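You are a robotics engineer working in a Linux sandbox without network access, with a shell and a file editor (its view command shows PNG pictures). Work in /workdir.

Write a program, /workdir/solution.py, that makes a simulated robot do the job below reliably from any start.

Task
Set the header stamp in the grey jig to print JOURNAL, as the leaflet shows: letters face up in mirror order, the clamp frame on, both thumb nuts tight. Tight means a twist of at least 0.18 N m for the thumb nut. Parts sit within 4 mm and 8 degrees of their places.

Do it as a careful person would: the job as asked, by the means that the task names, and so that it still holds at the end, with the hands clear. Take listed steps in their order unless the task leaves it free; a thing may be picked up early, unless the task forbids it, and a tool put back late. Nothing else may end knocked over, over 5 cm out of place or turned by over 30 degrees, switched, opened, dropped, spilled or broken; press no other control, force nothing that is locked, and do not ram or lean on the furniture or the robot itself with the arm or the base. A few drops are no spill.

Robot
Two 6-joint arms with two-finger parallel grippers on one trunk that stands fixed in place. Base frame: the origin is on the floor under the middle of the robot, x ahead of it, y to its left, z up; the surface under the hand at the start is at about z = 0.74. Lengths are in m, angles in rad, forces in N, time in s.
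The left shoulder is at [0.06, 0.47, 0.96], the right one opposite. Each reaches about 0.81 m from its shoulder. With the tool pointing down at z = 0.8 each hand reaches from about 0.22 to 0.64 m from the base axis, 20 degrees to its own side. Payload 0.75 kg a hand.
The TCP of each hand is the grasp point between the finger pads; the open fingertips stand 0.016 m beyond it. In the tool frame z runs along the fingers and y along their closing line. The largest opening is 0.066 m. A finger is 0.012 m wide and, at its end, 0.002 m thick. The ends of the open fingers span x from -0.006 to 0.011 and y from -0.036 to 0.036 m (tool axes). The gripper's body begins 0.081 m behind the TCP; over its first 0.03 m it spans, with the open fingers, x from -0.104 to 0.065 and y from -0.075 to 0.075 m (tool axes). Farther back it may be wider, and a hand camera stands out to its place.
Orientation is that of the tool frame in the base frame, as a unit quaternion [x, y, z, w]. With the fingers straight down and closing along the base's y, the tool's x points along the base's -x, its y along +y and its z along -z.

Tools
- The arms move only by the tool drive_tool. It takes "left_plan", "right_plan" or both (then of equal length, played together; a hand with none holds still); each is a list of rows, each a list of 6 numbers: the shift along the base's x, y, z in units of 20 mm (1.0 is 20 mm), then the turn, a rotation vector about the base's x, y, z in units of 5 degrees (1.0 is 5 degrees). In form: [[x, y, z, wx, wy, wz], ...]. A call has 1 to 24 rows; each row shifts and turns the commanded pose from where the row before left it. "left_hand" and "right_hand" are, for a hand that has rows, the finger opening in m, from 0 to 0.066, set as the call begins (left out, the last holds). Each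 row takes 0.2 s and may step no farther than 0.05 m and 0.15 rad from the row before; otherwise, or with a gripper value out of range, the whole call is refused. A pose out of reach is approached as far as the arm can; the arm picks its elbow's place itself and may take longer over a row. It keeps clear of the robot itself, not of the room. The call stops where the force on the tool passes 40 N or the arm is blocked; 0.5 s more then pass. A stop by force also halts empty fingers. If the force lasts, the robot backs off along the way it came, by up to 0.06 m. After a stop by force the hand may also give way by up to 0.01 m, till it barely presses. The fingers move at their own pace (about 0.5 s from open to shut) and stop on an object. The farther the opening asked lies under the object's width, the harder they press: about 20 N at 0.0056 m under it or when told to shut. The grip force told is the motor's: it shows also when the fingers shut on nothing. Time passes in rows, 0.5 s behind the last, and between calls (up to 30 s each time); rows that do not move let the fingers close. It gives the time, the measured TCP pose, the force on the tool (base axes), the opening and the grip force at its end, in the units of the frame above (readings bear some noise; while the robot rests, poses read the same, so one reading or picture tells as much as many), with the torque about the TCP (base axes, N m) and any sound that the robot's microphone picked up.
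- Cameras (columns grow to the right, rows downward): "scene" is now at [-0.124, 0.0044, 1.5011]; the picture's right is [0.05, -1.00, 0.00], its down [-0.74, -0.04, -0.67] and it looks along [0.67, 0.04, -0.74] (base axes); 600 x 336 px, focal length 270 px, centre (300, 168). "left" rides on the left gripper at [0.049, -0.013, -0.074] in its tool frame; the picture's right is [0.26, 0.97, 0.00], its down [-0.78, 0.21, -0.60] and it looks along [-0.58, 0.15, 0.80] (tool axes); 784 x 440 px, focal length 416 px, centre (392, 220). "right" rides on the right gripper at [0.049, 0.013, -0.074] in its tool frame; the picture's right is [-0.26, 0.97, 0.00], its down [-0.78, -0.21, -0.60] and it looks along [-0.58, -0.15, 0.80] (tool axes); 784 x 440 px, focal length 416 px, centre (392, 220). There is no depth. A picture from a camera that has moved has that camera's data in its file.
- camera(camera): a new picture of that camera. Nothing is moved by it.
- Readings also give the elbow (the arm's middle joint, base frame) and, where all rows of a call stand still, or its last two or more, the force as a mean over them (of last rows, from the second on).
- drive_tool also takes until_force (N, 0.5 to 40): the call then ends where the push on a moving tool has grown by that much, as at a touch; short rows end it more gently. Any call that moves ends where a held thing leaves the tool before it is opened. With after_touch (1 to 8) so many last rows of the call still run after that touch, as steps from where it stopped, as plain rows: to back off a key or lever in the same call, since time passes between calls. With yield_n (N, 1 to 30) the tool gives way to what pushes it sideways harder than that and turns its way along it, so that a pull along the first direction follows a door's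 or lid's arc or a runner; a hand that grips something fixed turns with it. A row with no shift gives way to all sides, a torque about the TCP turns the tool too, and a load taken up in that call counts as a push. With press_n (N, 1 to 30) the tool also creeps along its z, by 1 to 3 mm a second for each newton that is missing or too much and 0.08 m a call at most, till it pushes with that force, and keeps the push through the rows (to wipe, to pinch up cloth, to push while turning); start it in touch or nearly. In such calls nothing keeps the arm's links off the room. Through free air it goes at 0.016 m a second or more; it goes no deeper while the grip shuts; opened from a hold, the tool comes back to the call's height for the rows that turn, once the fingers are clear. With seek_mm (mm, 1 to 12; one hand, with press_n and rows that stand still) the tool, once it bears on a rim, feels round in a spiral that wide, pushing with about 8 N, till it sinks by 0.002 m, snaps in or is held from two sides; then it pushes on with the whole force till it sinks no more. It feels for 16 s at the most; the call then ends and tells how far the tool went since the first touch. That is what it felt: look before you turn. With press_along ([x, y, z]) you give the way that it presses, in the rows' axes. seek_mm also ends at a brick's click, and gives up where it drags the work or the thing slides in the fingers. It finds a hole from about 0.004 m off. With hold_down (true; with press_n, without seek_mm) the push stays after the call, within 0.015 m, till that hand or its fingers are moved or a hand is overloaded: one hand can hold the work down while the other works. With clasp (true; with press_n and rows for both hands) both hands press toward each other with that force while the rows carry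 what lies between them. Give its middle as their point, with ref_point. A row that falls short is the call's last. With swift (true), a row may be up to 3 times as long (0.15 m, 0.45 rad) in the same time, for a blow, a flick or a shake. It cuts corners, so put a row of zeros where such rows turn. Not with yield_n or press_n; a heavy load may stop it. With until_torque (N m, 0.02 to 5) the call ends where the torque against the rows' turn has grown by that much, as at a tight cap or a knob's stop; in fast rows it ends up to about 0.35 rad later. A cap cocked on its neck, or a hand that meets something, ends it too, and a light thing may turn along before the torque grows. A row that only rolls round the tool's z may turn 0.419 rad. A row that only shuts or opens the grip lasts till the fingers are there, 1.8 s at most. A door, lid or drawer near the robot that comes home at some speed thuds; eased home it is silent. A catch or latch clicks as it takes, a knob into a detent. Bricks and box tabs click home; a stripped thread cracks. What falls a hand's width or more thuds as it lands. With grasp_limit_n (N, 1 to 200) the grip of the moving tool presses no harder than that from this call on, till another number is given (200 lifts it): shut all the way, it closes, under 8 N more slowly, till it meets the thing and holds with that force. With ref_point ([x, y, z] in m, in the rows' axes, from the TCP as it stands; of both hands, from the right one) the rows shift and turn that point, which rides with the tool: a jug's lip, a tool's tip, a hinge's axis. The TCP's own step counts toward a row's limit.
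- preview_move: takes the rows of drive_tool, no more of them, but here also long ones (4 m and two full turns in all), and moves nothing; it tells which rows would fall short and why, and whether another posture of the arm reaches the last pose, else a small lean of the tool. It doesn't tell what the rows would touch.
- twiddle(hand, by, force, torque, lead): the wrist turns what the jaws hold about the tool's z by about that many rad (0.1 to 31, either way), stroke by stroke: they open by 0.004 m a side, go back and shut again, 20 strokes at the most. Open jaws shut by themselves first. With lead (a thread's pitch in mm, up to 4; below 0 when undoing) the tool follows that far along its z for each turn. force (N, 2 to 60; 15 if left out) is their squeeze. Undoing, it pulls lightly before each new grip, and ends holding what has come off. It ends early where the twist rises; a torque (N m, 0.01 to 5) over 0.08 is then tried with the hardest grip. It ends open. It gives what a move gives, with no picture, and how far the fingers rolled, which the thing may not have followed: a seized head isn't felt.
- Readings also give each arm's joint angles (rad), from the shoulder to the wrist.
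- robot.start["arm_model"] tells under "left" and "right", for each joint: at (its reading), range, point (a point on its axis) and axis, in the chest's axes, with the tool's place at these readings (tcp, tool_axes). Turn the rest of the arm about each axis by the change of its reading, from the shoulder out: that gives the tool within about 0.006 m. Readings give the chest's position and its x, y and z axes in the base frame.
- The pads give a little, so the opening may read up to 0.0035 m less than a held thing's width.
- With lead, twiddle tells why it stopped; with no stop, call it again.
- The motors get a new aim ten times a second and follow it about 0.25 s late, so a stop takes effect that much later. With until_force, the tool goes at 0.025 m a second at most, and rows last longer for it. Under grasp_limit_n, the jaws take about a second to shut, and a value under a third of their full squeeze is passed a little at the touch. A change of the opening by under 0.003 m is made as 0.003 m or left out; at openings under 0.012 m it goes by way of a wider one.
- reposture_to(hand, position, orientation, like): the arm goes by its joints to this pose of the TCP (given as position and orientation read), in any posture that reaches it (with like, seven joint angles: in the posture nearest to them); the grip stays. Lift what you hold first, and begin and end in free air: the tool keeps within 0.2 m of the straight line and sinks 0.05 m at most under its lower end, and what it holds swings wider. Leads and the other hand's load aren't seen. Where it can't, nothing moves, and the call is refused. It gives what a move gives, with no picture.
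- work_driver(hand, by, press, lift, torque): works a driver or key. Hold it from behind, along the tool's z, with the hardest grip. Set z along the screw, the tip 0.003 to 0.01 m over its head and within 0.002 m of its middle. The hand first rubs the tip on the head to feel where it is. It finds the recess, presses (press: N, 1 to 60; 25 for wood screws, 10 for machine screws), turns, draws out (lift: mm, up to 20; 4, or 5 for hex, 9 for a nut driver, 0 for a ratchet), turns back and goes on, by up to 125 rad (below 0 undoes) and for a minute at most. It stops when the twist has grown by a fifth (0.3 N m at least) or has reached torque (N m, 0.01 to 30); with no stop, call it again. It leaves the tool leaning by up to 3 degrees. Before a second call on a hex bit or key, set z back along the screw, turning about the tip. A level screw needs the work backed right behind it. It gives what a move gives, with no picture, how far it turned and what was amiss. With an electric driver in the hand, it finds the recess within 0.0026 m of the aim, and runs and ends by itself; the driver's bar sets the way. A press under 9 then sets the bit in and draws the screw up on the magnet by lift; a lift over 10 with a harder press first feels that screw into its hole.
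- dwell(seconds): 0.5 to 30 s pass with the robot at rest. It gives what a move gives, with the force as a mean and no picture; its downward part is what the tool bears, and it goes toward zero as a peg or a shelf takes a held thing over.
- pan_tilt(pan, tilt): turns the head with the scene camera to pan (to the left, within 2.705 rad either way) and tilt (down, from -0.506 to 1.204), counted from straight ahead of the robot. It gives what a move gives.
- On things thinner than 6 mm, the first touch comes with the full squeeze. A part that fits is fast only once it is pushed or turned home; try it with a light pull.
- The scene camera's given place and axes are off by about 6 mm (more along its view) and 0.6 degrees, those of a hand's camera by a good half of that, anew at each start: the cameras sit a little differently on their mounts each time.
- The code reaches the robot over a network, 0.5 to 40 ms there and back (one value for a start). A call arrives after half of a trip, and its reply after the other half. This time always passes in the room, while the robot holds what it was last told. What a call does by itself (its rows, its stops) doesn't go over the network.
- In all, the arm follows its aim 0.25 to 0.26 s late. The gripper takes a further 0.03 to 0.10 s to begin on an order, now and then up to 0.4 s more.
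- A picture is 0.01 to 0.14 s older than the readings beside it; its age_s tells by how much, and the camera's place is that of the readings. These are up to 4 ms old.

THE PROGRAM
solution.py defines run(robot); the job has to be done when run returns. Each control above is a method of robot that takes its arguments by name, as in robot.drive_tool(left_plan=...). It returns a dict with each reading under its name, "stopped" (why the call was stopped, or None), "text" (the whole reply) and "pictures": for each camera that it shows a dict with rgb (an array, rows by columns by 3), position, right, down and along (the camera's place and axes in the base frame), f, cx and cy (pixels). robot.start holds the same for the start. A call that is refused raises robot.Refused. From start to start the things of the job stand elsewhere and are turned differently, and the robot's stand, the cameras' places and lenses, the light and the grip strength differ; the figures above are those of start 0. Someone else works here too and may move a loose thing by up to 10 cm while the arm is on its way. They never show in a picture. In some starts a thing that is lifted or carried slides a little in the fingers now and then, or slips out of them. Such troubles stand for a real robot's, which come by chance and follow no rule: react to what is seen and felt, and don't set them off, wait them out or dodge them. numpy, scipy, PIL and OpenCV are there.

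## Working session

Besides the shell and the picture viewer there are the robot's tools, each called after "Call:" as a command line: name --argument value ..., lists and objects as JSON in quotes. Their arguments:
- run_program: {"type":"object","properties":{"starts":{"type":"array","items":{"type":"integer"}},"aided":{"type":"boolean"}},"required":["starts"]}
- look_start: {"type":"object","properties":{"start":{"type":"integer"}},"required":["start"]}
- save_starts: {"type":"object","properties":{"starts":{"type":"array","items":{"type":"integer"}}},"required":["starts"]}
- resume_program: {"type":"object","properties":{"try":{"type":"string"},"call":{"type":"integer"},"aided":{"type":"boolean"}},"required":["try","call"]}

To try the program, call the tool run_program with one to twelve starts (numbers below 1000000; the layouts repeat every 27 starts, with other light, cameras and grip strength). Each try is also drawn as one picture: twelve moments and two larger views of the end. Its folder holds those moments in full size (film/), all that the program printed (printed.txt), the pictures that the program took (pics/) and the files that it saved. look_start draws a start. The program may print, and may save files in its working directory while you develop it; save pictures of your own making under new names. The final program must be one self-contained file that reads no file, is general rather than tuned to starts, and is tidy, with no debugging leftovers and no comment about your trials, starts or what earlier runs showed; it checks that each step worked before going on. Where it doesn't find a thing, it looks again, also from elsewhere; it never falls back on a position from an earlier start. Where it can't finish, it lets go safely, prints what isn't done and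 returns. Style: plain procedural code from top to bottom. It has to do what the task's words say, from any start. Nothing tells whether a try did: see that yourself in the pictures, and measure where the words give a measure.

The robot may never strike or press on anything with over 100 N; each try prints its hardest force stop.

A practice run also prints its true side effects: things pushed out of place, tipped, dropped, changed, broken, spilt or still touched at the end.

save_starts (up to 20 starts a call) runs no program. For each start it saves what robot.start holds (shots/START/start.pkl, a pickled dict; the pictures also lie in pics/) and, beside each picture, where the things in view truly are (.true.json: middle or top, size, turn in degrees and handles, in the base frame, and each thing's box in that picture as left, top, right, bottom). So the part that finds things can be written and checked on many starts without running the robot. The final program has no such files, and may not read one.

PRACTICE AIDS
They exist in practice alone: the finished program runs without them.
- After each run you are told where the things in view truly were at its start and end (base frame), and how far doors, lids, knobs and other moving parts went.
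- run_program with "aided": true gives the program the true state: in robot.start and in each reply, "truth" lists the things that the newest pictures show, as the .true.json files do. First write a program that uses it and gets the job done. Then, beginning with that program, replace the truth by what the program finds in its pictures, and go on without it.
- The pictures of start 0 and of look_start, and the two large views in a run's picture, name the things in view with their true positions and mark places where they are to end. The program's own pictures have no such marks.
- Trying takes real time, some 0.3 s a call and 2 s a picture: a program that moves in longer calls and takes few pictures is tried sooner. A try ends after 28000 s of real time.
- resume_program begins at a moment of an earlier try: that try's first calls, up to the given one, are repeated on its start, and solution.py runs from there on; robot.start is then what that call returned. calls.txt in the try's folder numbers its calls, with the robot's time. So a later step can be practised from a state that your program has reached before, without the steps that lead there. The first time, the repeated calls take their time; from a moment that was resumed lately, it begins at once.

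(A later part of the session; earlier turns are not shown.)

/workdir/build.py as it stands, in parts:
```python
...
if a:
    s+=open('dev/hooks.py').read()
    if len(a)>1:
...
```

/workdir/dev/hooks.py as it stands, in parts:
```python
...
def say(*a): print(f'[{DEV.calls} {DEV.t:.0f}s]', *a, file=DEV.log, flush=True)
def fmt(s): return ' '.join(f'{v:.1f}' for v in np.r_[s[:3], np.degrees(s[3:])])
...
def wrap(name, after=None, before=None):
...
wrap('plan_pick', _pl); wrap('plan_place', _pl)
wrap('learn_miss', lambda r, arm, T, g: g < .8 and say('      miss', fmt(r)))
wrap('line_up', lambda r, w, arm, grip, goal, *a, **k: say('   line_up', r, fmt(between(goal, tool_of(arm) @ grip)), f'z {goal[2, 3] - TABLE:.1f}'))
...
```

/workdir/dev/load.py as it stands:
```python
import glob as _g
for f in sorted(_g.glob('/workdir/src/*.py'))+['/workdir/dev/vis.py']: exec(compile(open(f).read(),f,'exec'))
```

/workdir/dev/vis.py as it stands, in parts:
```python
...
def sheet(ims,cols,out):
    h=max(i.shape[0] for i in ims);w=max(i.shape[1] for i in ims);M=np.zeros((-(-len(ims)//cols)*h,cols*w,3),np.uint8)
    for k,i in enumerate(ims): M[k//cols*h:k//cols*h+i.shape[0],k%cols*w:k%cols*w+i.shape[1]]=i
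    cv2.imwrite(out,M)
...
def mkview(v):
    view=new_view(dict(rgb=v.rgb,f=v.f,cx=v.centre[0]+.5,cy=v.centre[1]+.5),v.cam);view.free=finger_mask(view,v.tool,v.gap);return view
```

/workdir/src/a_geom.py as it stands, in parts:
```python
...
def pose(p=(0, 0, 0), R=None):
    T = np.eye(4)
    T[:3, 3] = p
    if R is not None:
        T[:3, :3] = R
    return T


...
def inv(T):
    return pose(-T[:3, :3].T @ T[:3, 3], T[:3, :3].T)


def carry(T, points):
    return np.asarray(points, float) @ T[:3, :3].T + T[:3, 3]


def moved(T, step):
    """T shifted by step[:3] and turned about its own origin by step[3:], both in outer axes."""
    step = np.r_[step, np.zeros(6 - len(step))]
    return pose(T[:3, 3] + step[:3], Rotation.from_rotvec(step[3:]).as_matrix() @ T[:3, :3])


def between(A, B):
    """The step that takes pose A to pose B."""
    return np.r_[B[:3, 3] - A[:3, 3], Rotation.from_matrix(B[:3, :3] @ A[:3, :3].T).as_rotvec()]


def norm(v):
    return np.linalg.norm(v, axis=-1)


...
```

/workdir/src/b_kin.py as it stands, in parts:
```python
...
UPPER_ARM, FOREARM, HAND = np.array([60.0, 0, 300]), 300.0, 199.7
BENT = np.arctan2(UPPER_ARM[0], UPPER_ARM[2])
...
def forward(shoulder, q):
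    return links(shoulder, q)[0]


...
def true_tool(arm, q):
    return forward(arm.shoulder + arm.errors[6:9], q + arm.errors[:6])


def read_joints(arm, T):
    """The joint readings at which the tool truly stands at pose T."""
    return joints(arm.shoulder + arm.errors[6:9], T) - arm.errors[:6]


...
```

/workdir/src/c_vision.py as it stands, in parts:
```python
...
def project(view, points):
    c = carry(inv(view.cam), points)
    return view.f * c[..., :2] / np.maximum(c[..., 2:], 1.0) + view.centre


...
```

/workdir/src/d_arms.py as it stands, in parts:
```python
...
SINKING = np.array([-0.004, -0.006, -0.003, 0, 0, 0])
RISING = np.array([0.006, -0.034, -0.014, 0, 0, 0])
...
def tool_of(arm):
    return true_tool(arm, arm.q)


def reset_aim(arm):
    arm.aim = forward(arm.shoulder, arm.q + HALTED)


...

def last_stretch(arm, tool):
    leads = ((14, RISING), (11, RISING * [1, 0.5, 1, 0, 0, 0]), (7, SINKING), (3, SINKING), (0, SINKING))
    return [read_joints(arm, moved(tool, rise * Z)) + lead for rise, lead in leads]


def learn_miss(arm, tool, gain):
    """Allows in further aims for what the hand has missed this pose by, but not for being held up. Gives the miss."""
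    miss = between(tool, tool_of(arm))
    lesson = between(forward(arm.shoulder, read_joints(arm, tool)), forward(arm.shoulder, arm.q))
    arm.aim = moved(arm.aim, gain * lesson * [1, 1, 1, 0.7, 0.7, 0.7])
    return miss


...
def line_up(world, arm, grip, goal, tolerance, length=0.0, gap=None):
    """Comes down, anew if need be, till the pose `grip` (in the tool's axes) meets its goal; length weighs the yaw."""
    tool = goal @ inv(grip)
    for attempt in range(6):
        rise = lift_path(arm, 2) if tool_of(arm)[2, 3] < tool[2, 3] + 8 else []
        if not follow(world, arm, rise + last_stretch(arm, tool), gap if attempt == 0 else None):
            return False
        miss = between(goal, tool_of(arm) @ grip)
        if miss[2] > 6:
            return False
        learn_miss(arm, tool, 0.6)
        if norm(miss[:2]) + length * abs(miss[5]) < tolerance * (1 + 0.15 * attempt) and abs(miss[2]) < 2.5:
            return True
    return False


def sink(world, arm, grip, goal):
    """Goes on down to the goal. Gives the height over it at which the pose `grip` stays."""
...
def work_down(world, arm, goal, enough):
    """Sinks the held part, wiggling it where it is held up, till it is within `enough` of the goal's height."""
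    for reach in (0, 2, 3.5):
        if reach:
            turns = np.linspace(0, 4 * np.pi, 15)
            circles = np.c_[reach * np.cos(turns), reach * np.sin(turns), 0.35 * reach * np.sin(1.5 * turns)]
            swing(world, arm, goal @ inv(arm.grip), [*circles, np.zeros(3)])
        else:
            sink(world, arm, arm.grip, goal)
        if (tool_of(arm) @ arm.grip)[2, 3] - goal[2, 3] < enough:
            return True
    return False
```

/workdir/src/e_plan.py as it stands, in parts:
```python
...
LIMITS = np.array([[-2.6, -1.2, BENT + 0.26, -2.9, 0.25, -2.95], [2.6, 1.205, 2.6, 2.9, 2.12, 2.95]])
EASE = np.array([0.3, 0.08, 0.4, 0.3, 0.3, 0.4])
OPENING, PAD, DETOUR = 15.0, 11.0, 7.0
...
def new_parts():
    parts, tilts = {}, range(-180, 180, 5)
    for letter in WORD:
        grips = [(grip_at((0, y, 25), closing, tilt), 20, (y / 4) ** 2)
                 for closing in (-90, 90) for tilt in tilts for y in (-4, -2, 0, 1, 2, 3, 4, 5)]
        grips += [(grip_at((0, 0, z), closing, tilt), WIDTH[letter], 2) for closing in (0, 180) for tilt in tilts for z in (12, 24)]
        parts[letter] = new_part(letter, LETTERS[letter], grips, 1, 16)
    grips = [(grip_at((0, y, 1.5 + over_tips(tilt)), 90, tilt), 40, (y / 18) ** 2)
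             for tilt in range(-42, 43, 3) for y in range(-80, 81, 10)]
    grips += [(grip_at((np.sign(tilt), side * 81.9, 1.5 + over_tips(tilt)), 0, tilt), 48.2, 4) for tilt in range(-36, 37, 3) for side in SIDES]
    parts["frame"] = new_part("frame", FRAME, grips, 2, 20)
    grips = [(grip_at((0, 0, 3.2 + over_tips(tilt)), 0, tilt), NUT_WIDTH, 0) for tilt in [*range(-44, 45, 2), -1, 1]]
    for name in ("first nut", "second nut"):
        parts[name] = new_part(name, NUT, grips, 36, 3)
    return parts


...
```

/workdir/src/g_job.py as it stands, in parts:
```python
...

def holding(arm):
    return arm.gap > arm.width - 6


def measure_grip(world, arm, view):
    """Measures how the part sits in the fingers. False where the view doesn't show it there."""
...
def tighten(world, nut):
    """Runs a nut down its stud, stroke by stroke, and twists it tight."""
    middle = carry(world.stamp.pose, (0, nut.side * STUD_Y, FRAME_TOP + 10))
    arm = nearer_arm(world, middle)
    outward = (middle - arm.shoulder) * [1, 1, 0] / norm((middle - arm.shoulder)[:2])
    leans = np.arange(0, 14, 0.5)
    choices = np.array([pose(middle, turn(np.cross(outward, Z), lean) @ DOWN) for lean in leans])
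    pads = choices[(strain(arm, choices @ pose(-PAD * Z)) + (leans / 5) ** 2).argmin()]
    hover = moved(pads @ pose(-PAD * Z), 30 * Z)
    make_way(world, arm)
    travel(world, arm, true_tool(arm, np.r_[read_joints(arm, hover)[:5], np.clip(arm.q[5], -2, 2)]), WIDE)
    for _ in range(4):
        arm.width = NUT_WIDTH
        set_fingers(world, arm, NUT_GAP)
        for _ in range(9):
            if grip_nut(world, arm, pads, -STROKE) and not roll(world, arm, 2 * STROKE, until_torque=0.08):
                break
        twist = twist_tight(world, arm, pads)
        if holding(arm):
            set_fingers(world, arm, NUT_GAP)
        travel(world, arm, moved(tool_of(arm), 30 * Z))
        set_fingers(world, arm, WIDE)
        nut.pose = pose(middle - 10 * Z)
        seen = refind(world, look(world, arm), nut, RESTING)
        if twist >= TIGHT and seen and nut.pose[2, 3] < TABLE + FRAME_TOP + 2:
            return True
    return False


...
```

```bash
cd /workdir && cat dev/vis.py; grep -n -i -B6 -A12 'left the tool' runs/008_start6/log.txt | cut -c1-220 | head -70; grep -l 'left the tool' runs/*/log.txt; for f in runs/*/log.txt; do echo $f $(grep -c 'fingers 0 ->' $f) $(grep -c 'left the tool' $f) $(tail -1 $f | cut -c1-60); done
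```

```text
import json,pickle,sys,time,glob
def loadpic(f):
    d=json.load(open(f[:-4]+'.json'));d['rgb']=cv2.imread(f)[:,:,::-1];return d
def camof(d): return pose(np.array(d['position'])*1000,Rotation.from_matrix(np.array([d['right'],d['down'],d['along']]).T).as_matrix())
def draw(view,items,sc=1,crop=None,others=()):
    im=cv2.resize(np.ascontiguousarray(view.rgb[:,:,::-1]).astype(np.uint8),None,fx=sc,fy=sc,interpolation=cv2.INTER_CUBIC)
    cs,_=cv2.findContours((~view.free).astype(np.uint8),cv2.RETR_LIST,cv2.CHAIN_APPROX_SIMPLE);cv2.polylines(im,[c*sc for c in cs],True,(255,0,255),1)
    for k,(sh,T) in enumerate(items):
        P,_=seen_edges(view,sh,T,[i for j,i in enumerate(items) if j!=k])
        for u in (project(view,carry(T,P))+.5)*sc-.5: cv2.circle(im,tuple(int(x) for x in np.round(u*16)),14,[(0,255,0),(255,255,0),(0,255,255)][k%3],-1,cv2.LINE_AA,4)
    if crop is not None: im=im[crop[1]*sc:crop[3]*sc,crop[0]*sc:crop[2]*sc]
    return im
def sheet(ims,cols,out):
    h=max(i.shape[0] for i in ims);w=max(i.shape[1] for i in ims);M=np.zeros((-(-len(ims)//cols)*h,cols*w,3),np.uint8)
    for k,i in enumerate(ims): M[k//cols*h:k//cols*h+i.shape[0],k%cols*w:k%cols*w+i.shape[1]]=i
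    cv2.imwrite(out,M)
np.set_printoptions(precision=2,suppress=True,linewidth=200)
def fmt(s): return np.round(np.r_[s[:3],np.degrees(s[3:])],2)
def load_world(f):
    s=pickle.load(open(f,'rb'));w=Bag(parts=new_parts(),**{k:s[k] for k in ('stamp','sights','arms','doubt')},rests=[(REST,T) for T in s['rests']])
    w.bare=np.unpackbits(s['bare'])[:GROUND[...,0].size].reshape(GROUND.shape[:2])>0
    for n,d in s['parts'].items(): vars(w.parts[n]).update(d)
    return w
def mkview(v):
    view=new_view(dict(rgb=v.rgb,f=v.f,cx=v.centre[0]+.5,cy=v.centre[1]+.5),v.cam);view.free=finger_mask(view,v.tool,v.gap);return view
runs/012_start1/log.txt
runs/015_start9/log.txt
runs/008_start6/log.txt 8 0 [525 1100s] END real 1106s cpu 65s
runs/010_start1/log.txt 11 0 [275 616s] END real 893s cpu 67s
runs/010_start6/log.txt 15 0 [350 864s] END real 1167s cpu 96s
runs/011_start1/log.txt 8 0 [276 472s] END real 472s cpu 2s
runs/012_start1/log.txt 1 1 [321 500s] END real 172s cpu 3s
runs/013_start1/log.txt 5 0 [363 528s] END real 142s cpu 6s
runs/014_start1/log.txt 14 0 [360 572s] END real 164s cpu 3s
runs/015_start22/log.txt 44 0 [671 1089s] END real 1352s cpu 114s
runs/015_start9/log.txt 42 1 [688 1219s] END real 1511s cpu 140s
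```

```bash
cd /workdir && grep -h '  grip ' runs/0{08,09,10,15}*/log.txt | awk '{m=0; for(i=1;i<=NF;i++) if($i=="moved"){a=sqrt($(i+1)^2+$(i+2)^2+$(i+3)^2); b=sqrt($(i+4)^2+$(i+5)^2+$(i+6)^2)}; if(a>2.5||b>3.5) print}' | cut -c1-170
```

```text
[302 520s]   grip False score 0.33 alike 0.33 n 108 moved -6.2 7.9 4.9 -6.1 -5.9 0.3 gap 25.0 | truth-est [ -1.8 -11.2  -4.9] yaw 80.8 tilt 1
[304 524s]   grip False score 0.27 alike 0.33 n 104 moved -4.4 6.9 5.3 -8.5 -5.8 0.1 gap 25.0 | truth-est [ -4.  -10.9  -5.6] yaw 81.7 tilt 1
[175 338s]   grip True score 0.71 alike 0.87 n 75 moved -1.0 3.7 -3.7 8.0 -0.3 0.0 gap 18.9 | truth-est [7.5 2.2 0.1] yaw -0.0 tilt 7
[226 432s]   grip True score 0.89 alike 0.91 n 74 moved -0.1 -0.0 -2.5 -0.3 -0.2 0.5 gap 18.9 | truth-est [ 7.   3.8 -1. ] yaw -0.3 tilt 0
[253 478s]   grip True score 0.89 alike 0.75 n 103 moved -0.1 1.4 -2.3 2.6 0.1 -1.0 gap 18.9 | truth-est [ 6.   5.2 -0.7] yaw 0.5 tilt 4
[308 564s]   grip True score 0.89 alike 0.81 n 85 moved 1.7 -0.5 -2.4 1.0 -0.2 -0.4 gap 18.9 | truth-est [ 6.4  4.1 -0.1] yaw 0.2 tilt 1
[401 757s]   grip True score 0.69 alike 0.55 n 102 moved -1.2 1.1 -1.7 1.9 4.9 0.0 gap 24.3 | truth-est [ 8.7  2.8 -1.6] yaw 46.0 tilt 3
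[419 794s]   grip False score 0.26 alike 0.34 n 101 moved 6.3 -2.6 5.1 3.8 10.1 -0.0 gap 24.3 | truth-est [ 0.7  6.5 -8.1] yaw 36.0 tilt 3
[421 798s]   grip False score 0.27 alike 0.34 n 101 moved 6.2 -2.5 5.1 3.9 10.4 -0.0 gap 24.3 | truth-est [ 0.3  6.5 -8.7] yaw 36.1 tilt 3
[563 1026s]   grip False score 0.28 alike 0.40 n 116 moved 6.1 -4.8 6.1 5.1 6.6 0.2 gap 25.1 | truth-est [ 0.6 10.5 -7.4] yaw 31.1 tilt 4
[565 1030s]   grip False score 0.30 alike 0.40 n 114 moved 6.0 -4.9 5.7 5.2 6.0 0.0 gap 25.1 | truth-est [ 0.7 10.9 -6.4] yaw 31.3 tilt 4
[568 1035s]   grip False score 0.31 alike 0.39 n 118 moved 6.0 -4.7 5.7 4.4 8.2 0.3 gap 25.1 | truth-est [ 0.8  9.6 -5.6] yaw 31.8 tilt 4
[571 1040s]   grip False score 0.31 alike 0.39 n 114 moved 6.5 -5.1 5.2 4.9 5.9 0.0 gap 25.1 | truth-est [ 0.7 10.8 -5.9] yaw 32.0 tilt 4grep: runs/009*/log.txt: No such file or directory
```

```bash
cd /workdir && awk '/PART R/{f=1} f' runs/008_start6/log.txt | cut -c1-180 | head -60; ls runs/008_start6 | tail -30; cat runs/008_start6/printed.txt | tail
```

```text
[342 697s] PART R real 715s cpu 49s
[342 697s]  plan R right cost 9.2 final False w 20.0 tool in part [-0.  0. 36.] z [ 0. -0. -1.] x [-0.  1. -0.] to 365.0 -5.0 740.0 0.0 0.0 0.0
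[345 713s]     travel left True [300. 400. 980.] miss 0.0 1.0 -1.2 0.3 0.8 0.1 gap 65.9
[347 721s]     travel right True [ 479. -228.  830.] miss -1.1 -0.0 -2.0 0.0 0.0 -0.5 gap 65.9
[348 721s]   refind R True score 0.84 alike 0.84 n 135 moved 1.0 -1.2 0.6 -0.0 -0.0 -0.8 | truth-est [-8.2 -2.   0.2] yaw -0.6 tilt 0
[349 723s]       from  -1.1 -0.1 -4.4 -0.0 -0.0 0.2
[350 724s]       steer 0.3 -0.4 0.1 -0.1 0.0 0.2 out 0.1 z 9.3
[351 724s]       steer 0.2 0.4 0.2 -0.2 -0.0 0.2 out 0.4 z 5.8
[352 725s]       steer 0.2 0.3 -0.0 -0.2 -0.0 0.2 out 0.4 z 3.3
[352 725s]    line_up True 0.2 0.3 -0.0 -0.2 -0.0 0.2
[353 726s]    fingers 0 -> 18.9 force 30.0
[353 726s]  plan right right cost 9.2 final False w 20.0 tool in part [-0.1 -0.5 35.6] z [ 0.  0. -1.] x [-0.  1.  0.] to 365.0 -5.0 740.0 0.0 0.0 0.0
[355 735s]     travel right True [365.  -6. 800.] miss 2.3 -1.7 -1.0 -0.1 0.1 -0.3 gap 18.9
[356 735s]   grip True score 0.78 alike 0.80 n 76 moved -0.2 0.0 -0.6 0.3 -0.2 0.5 gap 18.9 | truth-est [-6.5 -1.6  1.1] yaw -0.8 tilt 0
[357 736s]       from  0.3 2.8 -2.1 0.5 -0.2 0.1
[358 737s]       steer -0.7 0.9 0.9 0.5 -0.2 0.2 out 0.4 z 7.0
[359 738s]       steer -0.1 0.9 -0.4 0.5 -0.3 0.0 out 0.7 z 3.5
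[359 738s]    line_up True -0.1 0.9 -0.4 0.5 -0.3 0.0
[359 738s]       from  -0.1 0.9 -2.9 0.5 -0.3 0.0
[360 738s]       steer 1.1 0.5 -0.2 0.6 -0.3 -0.2 out 1.1 z 1.0
[361 739s]       steer -0.3 -1.8 0.2 0.5 -0.3 0.0 out -1.7 z -0.5
[362 740s]    fingers 35.0 -> 34.9 force 0.1
[363 742s]     travel right True [365.  -6. 800.] miss -1.1 -1.8 -4.3 -0.5 0.2 0.1 gap 65.9
[364 742s]   refind R True score 0.83 alike 0.88 n 132 moved -0.1 0.2 -0.1 0.5 -0.4 -0.0 | truth-est [-6.2 -2.   1.3] yaw 0.1 tilt 0
[364 742s]  SEATED R False -106.9 -22.9 -30.8 0.0 -0.1 -0.3 in stamp -107.0 -25.0 -0.8 0.0 -0.1 -0.3
[364 742s]  plan R left cost 2.2 final True w 20.0 tool in part [-0.   3.9 35.8] z [ 0.   -0.17 -0.98] x [-0.   1.  -0.2] to 472.1 19.9 770.0 0.0 0.0 0.2
[367 758s]     travel right True [ 300. -400.  980.] miss 0.4 0.0 -1.2 -0.0 0.4 -0.1 gap 65.9
[370 769s]     travel left True [365.  11. 831.] miss -0.7 0.9 -2.0 -0.2 0.2 -0.1 gap 65.9
[371 769s]   refind R True score 0.86 alike 0.85 n 122 moved 0.7 0.2 -0.3 0.2 -0.1 0.2 | truth-est [-6.9 -2.1  1.6] yaw -0.2 tilt 0
[372 770s]       from  1.3 -1.5 -4.2 -0.1 0.1 -0.1
[373 771s]       steer 2.3 -2.3 2.6 -0.4 -0.1 0.4 out 3.2 z 4.9
[374 772s]       steer -1.2 0.4 -0.4 -0.4 -0.2 0.2 out -1.0 z 1.4
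[375 773s]       steer -1.8 1.0 -1.8 -0.3 -0.2 -0.1 out -1.8 z -1.1
[376 774s]       from  -1.2 0.2 -6.9 0.6 0.4 -0.4
[377 775s]       steer 0.1 0.2 0.0 0.5 0.1 -0.1 out -0.1 z 4.9
[378 776s]       steer 1.4 0.5 0.5 0.5 0.3 0.1 out 0.4 z 1.4
[379 776s]       steer 1.2 -0.9 1.9 0.2 0.2 0.5 out 1.4 z -1.1
[379 776s]    line_up True 1.2 -0.9 1.9 0.2 0.2 0.5
[380 777s]    fingers 0 -> 18.9 force 30.3
[380 777s]  plan left left cost 1.7 final True w 20.0 tool in part [-0.4  4.3 33.8] z [ 0.   -0.18 -0.98] x [ 0.   1.  -0.2] to 472.1 19.9 770.0 0.0 0.0 0.2
[381 783s]     travel left True [472.  27. 860.] miss -0.6 -1.6 -1.9 -0.3 0.0 -0.3 gap 18.9
[382 783s]   stamp left True score 0.84 alike 0.00 n 119 seen-model -0.1 0.1 -0.2 0.1 -0.4 0.1 rest -0.1 0.1 -0.1 0.1 -0.4 0.1
[382 783s]   grip True score 0.81 alike 0.79 n 73 moved -0.2 -1.1 0.5 0.1 0.2 0.2 gap 18.9 | truth-est [-7.6 -2.   0.1] yaw -0.7 tilt 0
[383 785s]       from  1.4 -0.4 -2.2 0.1 -0.3 -0.0
[384 786s]       steer 1.7 -0.4 0.9 -0.1 -0.5 -0.0 out 1.5 z 70.0
[385 787s]       steer 0.4 -0.1 2.3 -0.2 -0.7 0.0 out 0.4 z 66.0
[386 787s]       steer -0.1 -1.3 -0.9 -0.3 -0.6 -0.1 out 0.8 z 56.0
[387 788s]       steer 0.8 0.8 0.8 -0.4 -0.8 0.3 out -0.0 z 47.0
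[388 789s]       steer -2.0 1.3 -1.5 -0.1 -0.5 0.0 out -2.4 z 43.0
[389 789s]       steer -3.0 1.2 -2.6 0.0 -0.3 -0.0 out -3.0 z 40.0
[390 791s]       from  3.8 -1.3 2.1 -0.2 -0.2 0.1
[391 792s]       steer 0.5 -0.0 0.6 -0.1 -0.2 -0.0 out 0.4 z 70.0
[392 793s]       steer 0.7 -0.4 -0.5 -0.2 -0.2 -0.0 out 0.7 z 66.0
[393 793s]       steer -0.3 -0.8 0.3 -0.3 -0.3 -0.1 out 0.3 z 56.0
[394 794s]       steer -1.7 0.4 -1.8 -0.0 -0.1 -0.2 out -1.5 z 47.0
[395 795s]       steer -2.5 1.4 -2.6 0.1 0.1 0.1 out -2.8 z 43.0
[396 796s]       steer -0.9 0.9 0.8 0.2 0.0 0.1 out -1.3 z 40.0
[397 797s]       from  1.4 0.3 -3.8 -0.0 0.1 -0.1
[398 798s]       steer 1.5 -0.2 0.7 -0.3 0.0 -0.0 out 1.2 z 70.0
[399 799s]       steer 1.1 -1.1 3.1 -0.5 -0.2 -0.0 out 1.6 z 66.0
d268_grip.jpg
d274_grip.jpg
d288_refind.jpg
d290_refind.jpg
d302_grip.jpg
d310_refind.jpg
d316_refind.jpg
d328_grip.jpg
d342_refind.jpg
d348_refind.jpg
d356_grip.jpg
d364_refind.jpg
d371_refind.jpg
d382_grip.jpg
d409_grip.jpg
d415_grip.jpg
d426_grip.jpg
d439_grip.jpg
d446_grip.jpg
film
film.png
log.txt
pics
printed.txt
solution.py
state_118.pkl
state_195.pkl
state_288.pkl
state_342.pkl
views.pkl
```

```bash
cd /workdir && tail -60 runs/008_start6/log.txt | grep -v 'steer\|from' | cut -c1-170; cat > dev/t1.py <<'E'
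exec(open('dev/load.py').read())
V=pickle.load(open('runs/008_start6/views.pkl','rb'))
ims=[]
for v in V:
    if v.call<446: continue
    for t in v.truth:
        if t['name']=='letter block' and (t.get('tilt') or 0)>30:
            view=mkview(v);c=np.array(t['centre'])*1000;u=project(view,c).astype(int);print(v.call,t,u,norm(c-view.cam[:3,3]))
            if 30<u[0]<750 and 30<u[1]<410:
                p=cv2.copyMakeBorder(v.rgb[:,:,::-1],70,70,70,70,0);ims.append(cv2.resize(p[u[1]:u[1]+140,u[0]:u[0]+140],None,fx=3,fy=3,interpolation=cv2.INTER_CUBIC))
sheet(ims,3,'v/a.png')
E
python3 dev/t1.py
```

```text
[437 836s]  plan left left cost 1.6 final True w 20.0 tool in part [-0.3  5.2 32.9] z [ 0.01 -0.18 -0.98] x [ 0.   1.  -0.2] to 472.1 19.9 770.0 0.0 0.0 0.2
[438 839s]     travel left True [472.  28. 859.] miss -1.6 -0.6 1.9 -0.1 0.0 -0.1 gap 18.9
[439 839s]   stamp left True score 0.79 alike 0.00 n 117 seen-model -0.2 0.2 -0.1 0.1 -0.4 0.1 rest -0.2 0.2 -0.1 0.1 -0.4 0.1
[439 839s]   grip True score 0.80 alike 0.80 n 73 moved 0.2 -0.1 -0.2 0.2 -0.2 -0.0 gap 18.9 | truth-est [-6.8 -1.9  0.6] yaw -0.3 tilt 1
[444 843s]    line_up False -1.7 0.7 -10.7 0.1 0.2 -0.1
[444 843s]  plan left left cost 1.7 final True w 20.0 tool in part [-0.4  5.4 33.1] z [ 0.01 -0.18 -0.98] x [ 0.   1.  -0.2] to 472.1 19.9 770.0 0.0 0.0 0.2
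[445 846s]     travel left True [472.  28. 859.] miss 0.4 -1.5 7.5 -0.3 -0.6 0.1 gap 18.9
[446 846s]   stamp left True score 0.85 alike 0.00 n 117 seen-model -0.2 0.1 -0.2 0.0 -0.4 0.0 rest -0.1 0.1 -0.2 0.0 -0.4 0.0
[446 846s]   grip True score 0.79 alike 0.80 n 73 moved 0.0 -0.0 0.1 -0.0 -0.1 -0.0 gap 18.9 | truth-est [-7.5 -2.1  1. ] yaw -0.1 tilt 0
[448 848s]    line_up False -0.4 -0.3 -34.5 0.2 0.4 -0.1
[449 850s]     travel left True [472.  26. 848.] miss 2.1 -0.1 4.4 -0.1 0.1 0.0 gap 65.9
[450 855s]     travel left True [383.  27. 942.] miss -0.9 -1.0 0.6 -0.0 0.1 0.1 gap 65.9
[451 855s]   stamp left True score 0.85 alike 0.00 n 332 seen-model -0.4 -0.3 -0.4 -0.0 -0.4 0.1 rest -0.3 -0.3 -0.3 -0.0 -0.4 0.1
[453 865s]     travel left True [300. 400. 980.] miss 0.6 1.0 -5.9 0.2 0.7 0.1 gap 65.9
[455 876s]     travel right True [285. -59. 950.] miss -0.5 -1.3 -2.0 0.0 -0.0 -0.2 gap 65.9
[456 876s]   stamp right True score 0.80 alike 0.00 n 429 seen-model -0.5 0.7 -0.2 -0.1 -0.3 0.0 rest -0.4 0.6 -0.1 -0.1 -0.3 0.0
[457 880s]     travel right True [440. -96. 940.] miss -1.2 0.6 -5.3 -0.6 0.4 0.1 gap 65.9
[458 880s]   stamp right True score 0.83 alike 0.00 n 379 seen-model 0.1 -0.3 -0.5 0.0 -0.6 0.1 rest 0.1 -0.2 -0.4 0.0 -0.6 0.1
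[460 891s]     travel right True [ 300. -400.  980.] miss 0.4 -0.5 4.9 0.3 -0.1 0.1 gap 65.9
[462 900s]     travel left True [511. 198. 945.] miss -1.4 0.5 -1.4 0.3 -0.1 -0.0 gap 65.9
[465 909s]     travel left True [300. 400. 980.] miss -0.2 -0.4 -1.1 -0.0 0.3 0.1 gap 65.9
[466 914s]     travel right True [ 286. -326.  950.] miss -1.0 -0.8 -2.2 -0.2 0.2 -0.0 gap 65.9
[467 914s]   stamp right True score 0.81 alike 0.00 n 144 seen-model 0.3 0.1 0.4 0.1 -0.0 0.1 rest 0.1 0.1 0.1 0.1 -0.0 0.1
[468 919s]     travel right True [ 300. -400.  980.] miss -0.2 0.4 0.6 -0.0 0.2 -0.1 gap 65.9
[470 926s]     travel left True [270. 230. 957.] miss -1.2 -0.1 -0.9 -0.0 0.4 0.2 gap 65.9
[473 932s]     travel left True [300. 400. 980.] miss 1.0 -0.8 -0.7 0.1 -0.2 0.0 gap 65.9
[475 941s]     travel right True [ 553. -335.  940.] miss 0.0 -2.0 -1.8 -0.2 -0.3 -0.1 gap 65.9
[478 949s]     travel right True [ 300. -400.  980.] miss -1.3 3.1 -0.1 0.2 0.3 -0.0 gap 65.9
[480 958s]     travel left True [559. 187. 924.] miss -0.5 1.5 -8.2 0.3 0.3 -0.2 gap 65.9
[483 966s]     travel left True [268.  50. 951.] miss -0.4 -0.1 8.6 0.0 -0.4 0.3 gap 65.9
[484 966s]   stamp left True score 0.84 alike 0.00 n 146 seen-model -0.0 0.3 -0.2 0.0 -0.1 0.0 rest 0.0 0.2 -0.1 -0.0 -0.1 0.0
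[487 979s]     travel left True [314. 438. 953.] miss -1.4 0.2 -2.4 -0.1 0.4 -0.1 gap 65.9
[489 983s]     travel left True [300. 400. 980.] miss 1.7 0.3 0.5 0.4 0.3 0.4 gap 65.9
[491 992s]     travel right True [ 484. -224.  950.] miss -0.2 -1.0 -2.3 -0.1 0.1 0.2 gap 65.9
[494 1000s]     travel right True [ 300. -400.  980.] miss 0.8 -0.2 -0.7 0.2 0.3 0.2 gap 65.9
[496 1007s]     travel left True [460. 394. 951.] miss -1.6 -0.2 -1.6 0.1 0.2 -0.3 gap 65.9
[499 1014s]     travel left True [300. 400. 980.] miss -0.5 -0.9 0.3 0.1 -0.1 0.2 gap 65.9
[500 1018s]     travel right True [ 267. -305.  955.] miss -2.5 -0.4 -1.6 -0.1 0.1 -0.4 gap 65.9
[502 1022s]     travel right True [ 300. -400.  980.] miss 1.3 -0.3 -0.6 -0.1 0.1 0.1 gap 65.9
[505 1034s]     travel left True [574.  56. 927.] miss 0.2 -0.8 -0.0 -0.1 -0.3 0.0 gap 65.9
[508 1043s]     travel left True [261.  79. 951.] miss -0.2 0.9 -1.0 0.1 -0.2 -0.1 gap 65.9
[509 1043s]   stamp left True score 0.81 alike 0.00 n 320 seen-model -0.4 0.2 -0.9 0.1 -0.2 -0.1 rest -0.2 0.1 -0.6 0.1 -0.2 -0.1
[511 1054s]     travel left True [300. 400. 980.] miss -1.0 0.2 -1.5 0.2 0.4 -0.1 gap 65.9
[514 1066s]     travel right True [392. -56. 940.] miss 0.1 -0.0 -9.0 -0.4 0.4 -0.1 gap 65.9
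[515 1066s]   stamp right True score 0.78 alike 0.00 n 380 seen-model 0.3 -0.2 -0.2 0.2 -0.4 0.1 rest 0.3 -0.1 -0.2 0.1 -0.4 0.1
[517 1077s]     travel right True [ 300. -400.  980.] miss -0.4 0.1 6.2 0.1 -0.2 0.5 gap 65.9
[518 1081s]     travel left True [356. 426. 951.] miss 0.1 0.8 -2.1 0.2 0.1 0.1 gap 65.9
[519 1081s]   stamp left True score 0.84 alike 0.00 n 135 seen-model -0.5 -0.4 0.6 0.1 -0.2 0.1 rest -0.1 -0.2 0.2 0.1 -0.2 0.1
[520 1085s]     travel left True [300. 400. 980.] miss 0.2 -0.4 0.2 0.2 -0.0 0.3 gap 65.9
[522 1092s]     travel right True [ 512. -328.  950.] miss -1.1 1.5 -0.6 0.2 0.0 -0.2 gap 65.9
[523 1092s] DONE R False
[525 1100s]     travel right True [ 300. -400.  980.] miss -0.1 -1.7 -0.5 -0.4 0.2 -0.0 gap 65.9
[525 1100s] END real 1106s cpu 65s
451 {'name': 'letter block', 'centre': [0.294, 0.109, 0.748], 'size': [0.016, 0.028, 0.033], 'yaw': 176.0, 'tilt': 90, 'foot_top_z': [0.74, 0.756]} [630 -82] 289.0190269715444
456 {'name': 'letter block', 'centre': [0.294, 0.109, 0.748], 'size': [0.016, 0.028, 0.033], 'yaw': 176.0, 'tilt': 90, 'foot_top_z': [0.74, 0.756]} [581 225] 338.0378201673527
458 {'name': 'letter block', 'centre': [0.294, 0.109, 0.748], 'size': [0.016, 0.028, 0.033], 'yaw': 176.0, 'tilt': 90, 'foot_top_z': [0.74, 0.756]} [ 855 -581] 350.34195917641523
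463 {'name': 'letter block', 'centre': [0.294, 0.109, 0.748], 'size': [0.016, 0.028, 0.033], 'yaw': 176.0, 'tilt': 90, 'foot_top_z': [0.74, 0.756]} [ 749 -482] 342.8727353267264
467 {'name': 'letter block', 'centre': [0.294, 0.109, 0.748], 'size': [0.016, 0.028, 0.033], 'yaw': 176.0, 'tilt': 90, 'foot_top_z': [0.74, 0.756]} [496 490] 543.0558981760857
471 {'name': 'letter block', 'centre': [0.294, 0.109, 0.748], 'size': [0.016, 0.028, 0.033], 'yaw': 176.0, 'tilt': 90, 'foot_top_z': [0.74, 0.756]} [180 115] 320.1911587772051
476 {'name': 'letter block', 'centre': [0.294, 0.109, 0.748], 'size': [0.016, 0.028, 0.033], 'yaw': 176.0, 'tilt': 90, 'foot_top_z': [0.74, 0.756]} [1417  144] 572.9357591075961
481 {'name': 'letter block', 'centre': [0.294, 0.109, 0.748], 'size': [0.016, 0.028, 0.033], 'yaw': 176.0, 'tilt': 90, 'foot_top_z': [0.74, 0.756]} [  -39 -2052] 340.2249779907016
484 {'name': 'letter block', 'centre': [0.294, 0.109, 0.748], 'size': [0.016, 0.028, 0.033], 'yaw': 176.0, 'tilt': 90, 'foot_top_z': [0.74, 0.756]} [393 180] 295.59091154840763
488 {'name': 'letter block', 'centre': [0.294, 0.109, 0.748], 'size': [0.016, 0.028, 0.033], 'yaw': 176.0, 'tilt': 90, 'foot_top_z': [0.74, 0.756]} [301 423] 465.0963505786106
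492 {'name': 'letter block', 'centre': [0.294, 0.109, 0.748], 'size': [0.016, 0.028, 0.033], 'yaw': 176.0, 'tilt': 90, 'foot_top_z': [0.74, 0.756]} [1204 -738] 457.0059505895936
497 {'name': 'letter block', 'centre': [0.294, 0.109, 0.748], 'size': [0.016, 0.028, 0.033], 'yaw': 176.0, 'tilt': 90, 'foot_top_z': [0.74, 0.756]} [-129  130] 439.8201627372393
501 {'name': 'letter block', 'centre': [0.294, 0.109, 0.748], 'size': [0.016, 0.028, 0.033], 'yaw': 176.0, 'tilt': 90, 'foot_top_z': [0.74, 0.756]} [1280 -284] 491.45099270046745
506 {'name': 'letter block', 'centre': [0.294, 0.109, 0.748], 'size': [0.016, 0.028, 0.033], 'yaw': 176.0, 'tilt': 90, 'foot_top_z': [0.74, 0.756]} [2062 -411] 345.9867596013918
509 {'name': 'letter block', 'centre': [0.294, 0.109, 0.748], 'size': [0.016, 0.028, 0.033], 'yaw': 176.0, 'tilt': 90, 'foot_top_z': [0.74, 0.756]} [426  33] 290.4370049147693
515 {'name': 'letter block', 'centre': [0.294, 0.109, 0.748], 'size': [0.016, 0.028, 0.033], 'yaw': 176.0, 'tilt': 90, 'foot_top_z': [0.74, 0.756]} [ 706 -315] 320.45166576292365
519 {'name': 'letter block', 'centre': [0.294, 0.109, 0.748], 'size': [0.016, 0.028, 0.033], 'yaw': 176.0, 'tilt': 90, 'foot_top_z': [0.74, 0.756]} [ -4 267] 442.3753474890784
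523 {'name': 'letter block', 'centre': [0.294, 0.109, 0.748], 'size': [0.016, 0.028, 0.033], 'yaw': 176.0, 'tilt': 90, 'foot_top_z': [0.74, 0.756]} [ 1789 -1162] 544.9770983960523
```

View /workdir/v/a.png

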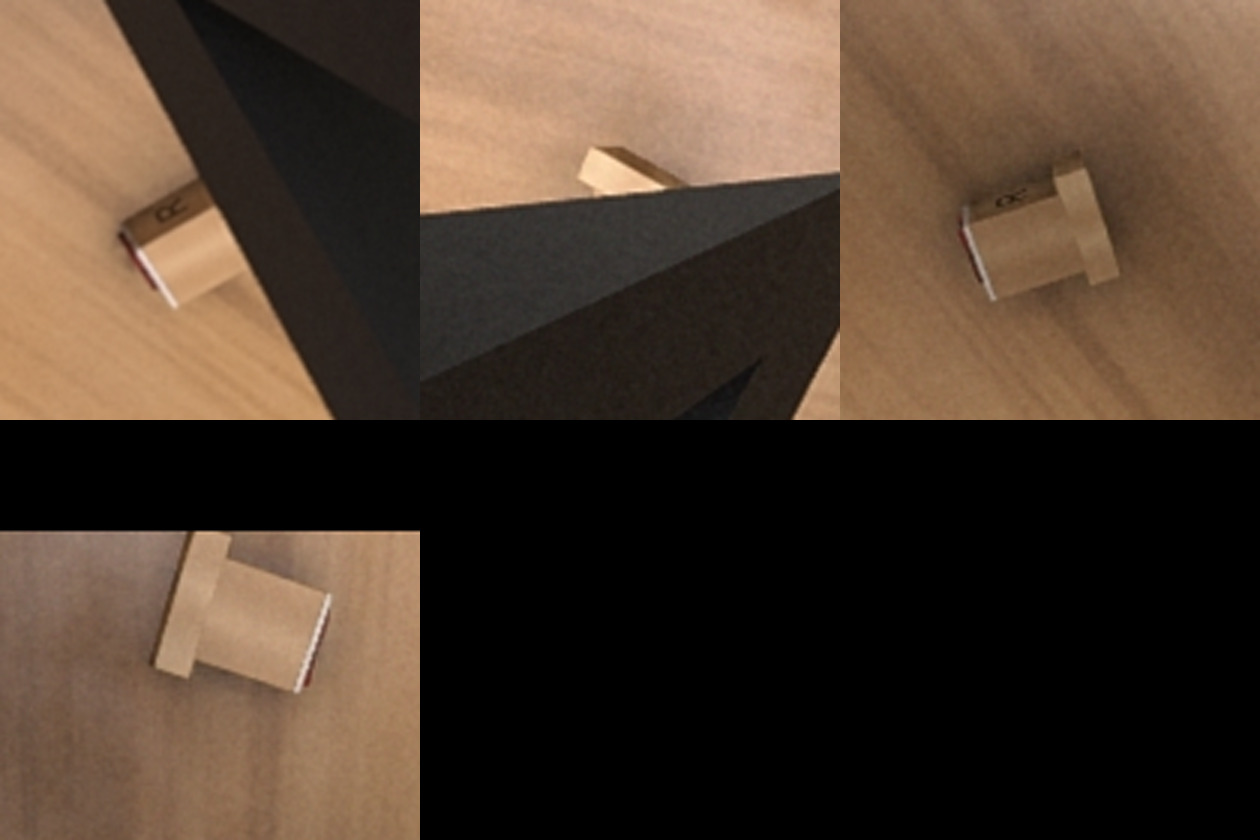

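```bash
cd /workdir && sed -n '444,452p' runs/008_start6/calls.txt | cut -c1-400; grep -n '^\[44[0-9] ' runs/008_start6/log.txt | cut -c1-200; sed -n '345,352p' runs/015_start9/calls.txt | cut -c1-300; grep -n '^\[3\(4[6-9]\|5[0-9]\) ' runs/015_start9/log.txt | cut -c1-220
```

```text
444 843.1 s drive_tool
445 845.8 s drive_tool
446 845.8 s camera
447 847.5 s drive_tool
448 848.2 s drive_tool
449 849.9 s drive_tool
450 854.6 s drive_tool
451 854.6 s camera
452 860.3 s drive_tool
464:[440 840s]       from  -0.2 -1.1 -3.9 -0.1 0.1 -0.1
465:[441 841s]       steer 0.6 -0.5 0.6 0.1 0.1 0.2 out 0.8 z 70.0
466:[442 842s]       steer 2.7 -0.2 2.7 -0.3 -0.3 0.1 out 2.1 z 66.0
467:[443 842s]       steer 0.5 1.0 -0.3 -0.3 -0.3 0.1 out -0.3 z 56.0
468:[444 843s]       steer -1.7 0.7 -3.7 0.1 0.2 -0.1 out -1.7 z 47.0
469:[444 843s]    line_up False -1.7 0.7 -10.7 0.1 0.2 -0.1
470:[444 843s]  plan left left cost 1.7 final True w 20.0 tool in part [-0.4  5.4 33.1] z [ 0.01 -0.18 -0.98] x [ 0.   1.  -0.2] to 472.1 19.9 770.0 0.0 0.0 0.2
471:[445 846s]     travel left True [472.  28. 859.] miss 0.4 -1.5 7.5 -0.3 -0.6 0.1 gap 18.9
472:[446 846s]   stamp left True score 0.85 alike 0.00 n 117 seen-model -0.2 0.1 -0.2 0.0 -0.4 0.0 rest -0.1 0.1 -0.2 0.0 -0.4 0.0
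473:[446 846s]   grip True score 0.79 alike 0.80 n 73 moved 0.0 -0.0 0.1 -0.0 -0.1 -0.0 gap 18.9 | truth-est [-7.5 -2.1  1. ] yaw -0.1 tilt 0
474:[447 848s]       from  -1.2 -0.3 -8.5 -0.0 0.1 -0.1
475:[448 848s]       steer -0.4 1.7 -4.5 0.2 0.4 -0.1 out -1.5 z 70.0
476:[448 848s]    line_up False -0.4 -0.3 -34.5 0.2 0.4 -0.1
477:[449 850s]     travel left True [472.  26. 848.] miss 2.1 -0.1 4.4 -0.1 0.1 0.0 gap 65.9
345 636.1 s drive_tool
346 637.8 s drive_tool
347 638.8 s drive_tool
348 639.7 s drive_tool
349 642.8 s drive_tool
350 644.6 s drive_tool
351 648.7 s drive_tool
352 649.7 s pan_tilt
475:[346 638s]       miss 0.2 1.1 1.0 0.3 -0.0 0.0
476:[346 638s]    line_up True 0.2 1.2 1.1 0.3 -0.0 0.0 z 4.5
477:[347 639s]    sink 0.2 1.2 0.2 0.3 -0.0 0.1 in stamp -143.8 29.1 0.7 0.3 -0.7 0.4
478:[348 640s]    fingers 0 -> 39.4 force 24.7
479:[348 640s]  plan right right cost 2.1 final True w 40.0 tool in part [  0.4 -12.1  18.2] z [ 0.    0.26 -0.97] x [0.  1.  0.3] to 508.4 -33.2 778.0 0.0 0.0 -0.1
480:[349 643s]    ! drive_tool stopped in row 8 (right hand): the held thing left the tool; the commanded pose is now the measured one heard: thud | stopped in row 8 (right hand): the held thing left the tool; the comman
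481:[349 643s]     travel right False [509. -45. 841.] miss -8.7 6.4 25.5 0.8 -0.9 -0.0 gap 0.0
482:[350 645s]     travel right True [500. -39. 867.] miss 0.2 -2.7 -1.5 -0.4 0.4 -0.4 gap 65.9
483:[351 649s]     travel right True [ 300. -400.  980.] miss 0.7 1.3 6.1 0.6 0.4 0.2 gap 65.9
484:[353 650s]  scan ['414.0 6.8 748.0 0.0 0.0 1.0', '456.0 26.8 748.0 0.0 0.0 29.0', '456.0 -93.2 748.0 0.0 0.0 36.0']
485:[354 666s]     travel left True [342.  10. 914.] miss -1.2 0.2 -0.9 0.2 0.2 -0.1 gap 65.9
486:[355 666s]   stamp left True score 0.85 alike 0.00 n 393 seen-model -0.3 -0.6 -0.2 0.1 -0.1 0.2 rest -0.2 -0.4 -0.1 0.1 -0.1 0.2
487:[355 666s]   refind frame True score 0.96 alike 0.91 n 318 moved 4.2 6.0 -8.4 -0.0 -0.1 2.5 | truth-est [6.8 3.2 0.4] yaw 0.5 tilt 0
488:[355 666s]  plan frame right cost 3.1 final True w 40.0 tool in part [ -0.  -12.3  18.4] z [ 0.    0.21 -0.98] x [0.  1.  0.2] to 508.2 -33.1 778.0 0.0 0.0 179.9
489:[356 671s]     travel left True [300. 400. 980.] miss 2.1 0.1 2.2 0.0 -0.4 0.3 gap 65.9
490:[357 675s]     travel right True [420. -15. 831.] miss 0.9 -1.2 -2.1 0.2 -0.0 0.1 gap 65.9
491:[358 675s]   refind frame True score 0.90 alike 0.76 n 151 moved -0.7 0.2 0.0 -0.1 -0.1 0.0 | truth-est [7.5 2.9 0.4] yaw 0.5 tilt 0
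492:[359 677s]       miss -2.3 -3.9 -4.7 -0.5 0.5 -0.1
```

```bash
cd /workdir && cp -r src src_015 && python3 - <<'E'
import re
def sub(f,a,b):
    s=open(f).read();assert s.count(a)==1,(f,a,s.count(a));open(f,'w').write(s.replace(a,b))
sub('src/d_arms.py','''def last_stretch(arm, tool):
    leads = ((14, RISING), (11, RISING * [1, 0.5, 1, 0, 0, 0]), (7, SINKING), (3, SINKING), (0, SINKING))
    return [read_joints(arm, moved(tool, rise * Z)) + lead for rise, lead in leads]
''','''def last_stretch(arm, tool):
    """Aims that bring the tool down to a pose with shoulder and elbow both sinking, however far the arm is stretched."""
    wrist = carry(tool, -HAND * Z)
    lifted = read_joints(arm, tool) - [0, 11 / norm(wrist - arm.shoulder), 0.01, 0, 0, 0]
    rise = carry(true_tool(arm, lifted), -HAND * Z) - wrist
    leads = ((1, RISING), (0.8, RISING * [1, 0.5, 1, 0, 0, 0]), (0.5, SINKING), (0.2, SINKING), (0, SINKING))
    return [read_joints(arm, moved(tool, share * rise)) + lead for share, lead in leads]
''')
sub('src/d_arms.py','''    """Allows in further aims for what the hand has missed this pose by, but not for being held up. Gives the miss."""
    miss = between(tool, tool_of(arm))
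    lesson = between(forward(arm.shoulder, read_joints(arm, tool)), forward(arm.shoulder, arm.q))
    arm.aim = moved(arm.aim, gain * lesson * [1, 1, 1, 0.7, 0.7, 0.7])
    return miss
''','''    """Allows in further aims for what the hand has missed this pose by."""
    miss = between(forward(arm.shoulder, read_joints(arm, tool)), forward(arm.shoulder, arm.q))
    arm.aim = moved(arm.aim, gain * miss)
''')
sub('src/d_arms.py','''    tool = goal @ inv(grip)
    for attempt''','''    tool, held_up = goal @ inv(grip), 0
    for attempt''')
sub('src/d_arms.py','''        if miss[2] > 6:
            return False
        learn_miss(arm, tool, 0.6)
''','''        held_up += miss[2] > 6
        if held_up > 1:
            return False
        learn_miss(arm, tool, 0.85 if norm(miss[:3]) > 5 else 0.6)
''')
sub('src/d_arms.py','''            sink(world, arm, arm.grip, goal)
        if (tool_of''','''            sink(world, arm, arm.grip, goal)
        if not holding(arm):
            break
        if (tool_of''')
sub('src/d_arms.py','''def reset_aim(arm):''','''def holding(arm):
    return arm.gap > arm.width - 6


def reset_aim(arm):''')
sub('src/g_job.py','''def holding(arm):
    return arm.gap > arm.width - 6


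''','')
sub('src/e_plan.py','EASE = np.array([0.3, 0.08, 0.4,','EASE = np.array([0.3, 0.08, 0.5,')
sub('src/e_plan.py','NUT, grips, 36, 3)','NUT, grips, 36, 16)')
sub('src/g_job.py','FRAME_TOP + 10))','FRAME_TOP + 11))')
sub('src/g_job.py','pose(middle - 10 * Z)','pose(middle - 11 * Z)')
sub('dev/hooks.py',"wrap('learn_miss', lambda r, arm, T, g: g < .8 and say('      miss', fmt(r)))","wrap('learn_miss', lambda r, arm, T, g: g < .89 and say('      miss', fmt(between(T, tool_of(arm))), f'elbow {arm.q[2] - BENT:.2f}'))")
E
python3 dev/p1.py 9 22 2 16 3 14; ls runs/015_start22/state* runs/015_start9/state*
```

```text
9 J:l8/0>r1/10 O:r3/10 U:r4/15 R:r6/15 N:l9/30 A:l6/25 L:l5/20 f:r20/27@-82>r4/15@10 f:l8/18>r0/2 s:r12/38 8s
22 J:l7/0>r0/0 O:r1/nan U:r1/nan R:r1/5 N:l8/0>r1/0 A:l6/25 L:l5/20 f:r3/15@-10 f:l7/8>r0/0 s:r2/14 8s
2 J:l8/0>r1/10 O:r3/10 U:r4/15 R:r6/15 N:l9/30 A:l6/25 L:l5/20 f:r21/30@-82>r4/15@-10 f:l8/22>r0/2 s:l3/20 8s
16 J:r7/25 O:r1/0 U:r1/0 R:r1/5 N:l8/0>r1/0 A:l9/0>r2/0 L:l6/20 f:r4/18@-10 f:l7/12>r0/nan s:r3/20 7s
3 J:l2/10 O:r7/20 U:r9/15>l1/5 R:r8/5>l1/5 N:l1/5 A:l2/0 L:l1/5 f:l5/21@10 f:l8/32 s:l0/0 6s
14 J:l10/0>r3/20 O:r8/20 U:r14/0>l7/25 R:r12/0>l5/20 N:l4/15 A:l3/10 L:l3/10 f:r22/33@-82>l4/18@10 f:l8/1>r1/8 s:l8/34 9s
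runs/015_start22/state_110.pkl
runs/015_start22/state_127.pkl
runs/015_start22/state_146.pkl
runs/015_start22/state_187.pkl
runs/015_start22/state_208.pkl
runs/015_start22/state_226.pkl
runs/015_start22/state_267.pkl
runs/015_start22/state_298.pkl
runs/015_start22/state_405.pkl
runs/015_start22/state_474.pkl
runs/015_start22/state_60.pkl
runs/015_start22/state_91.pkl
runs/015_start9/state_108.pkl
runs/015_start9/state_124.pkl
runs/015_start9/state_203.pkl
runs/015_start9/state_267.pkl
runs/015_start9/state_299.pkl
runs/015_start9/state_323.pkl
runs/015_start9/state_387.pkl
runs/015_start9/state_428.pkl
runs/015_start9/state_52.pkl
runs/015_start9/state_537.pkl
runs/015_start9/state_578.pkl
runs/015_start9/state_88.pkl/workdir/dev/p1.py:27: RuntimeWarning: invalid value encountered in arccos
  T=p.pose@inv(pl.grip);txt+=f"{pl.arm.name[0]}{pl.cost:.0f}/{np.degrees(np.arccos(-T[2,2])):.0f}"+(f"@{inv(pl.grip)[1,3]+PAD*inv(pl.grip)[1,2]:.0f}" if n=='frame' else '')
```

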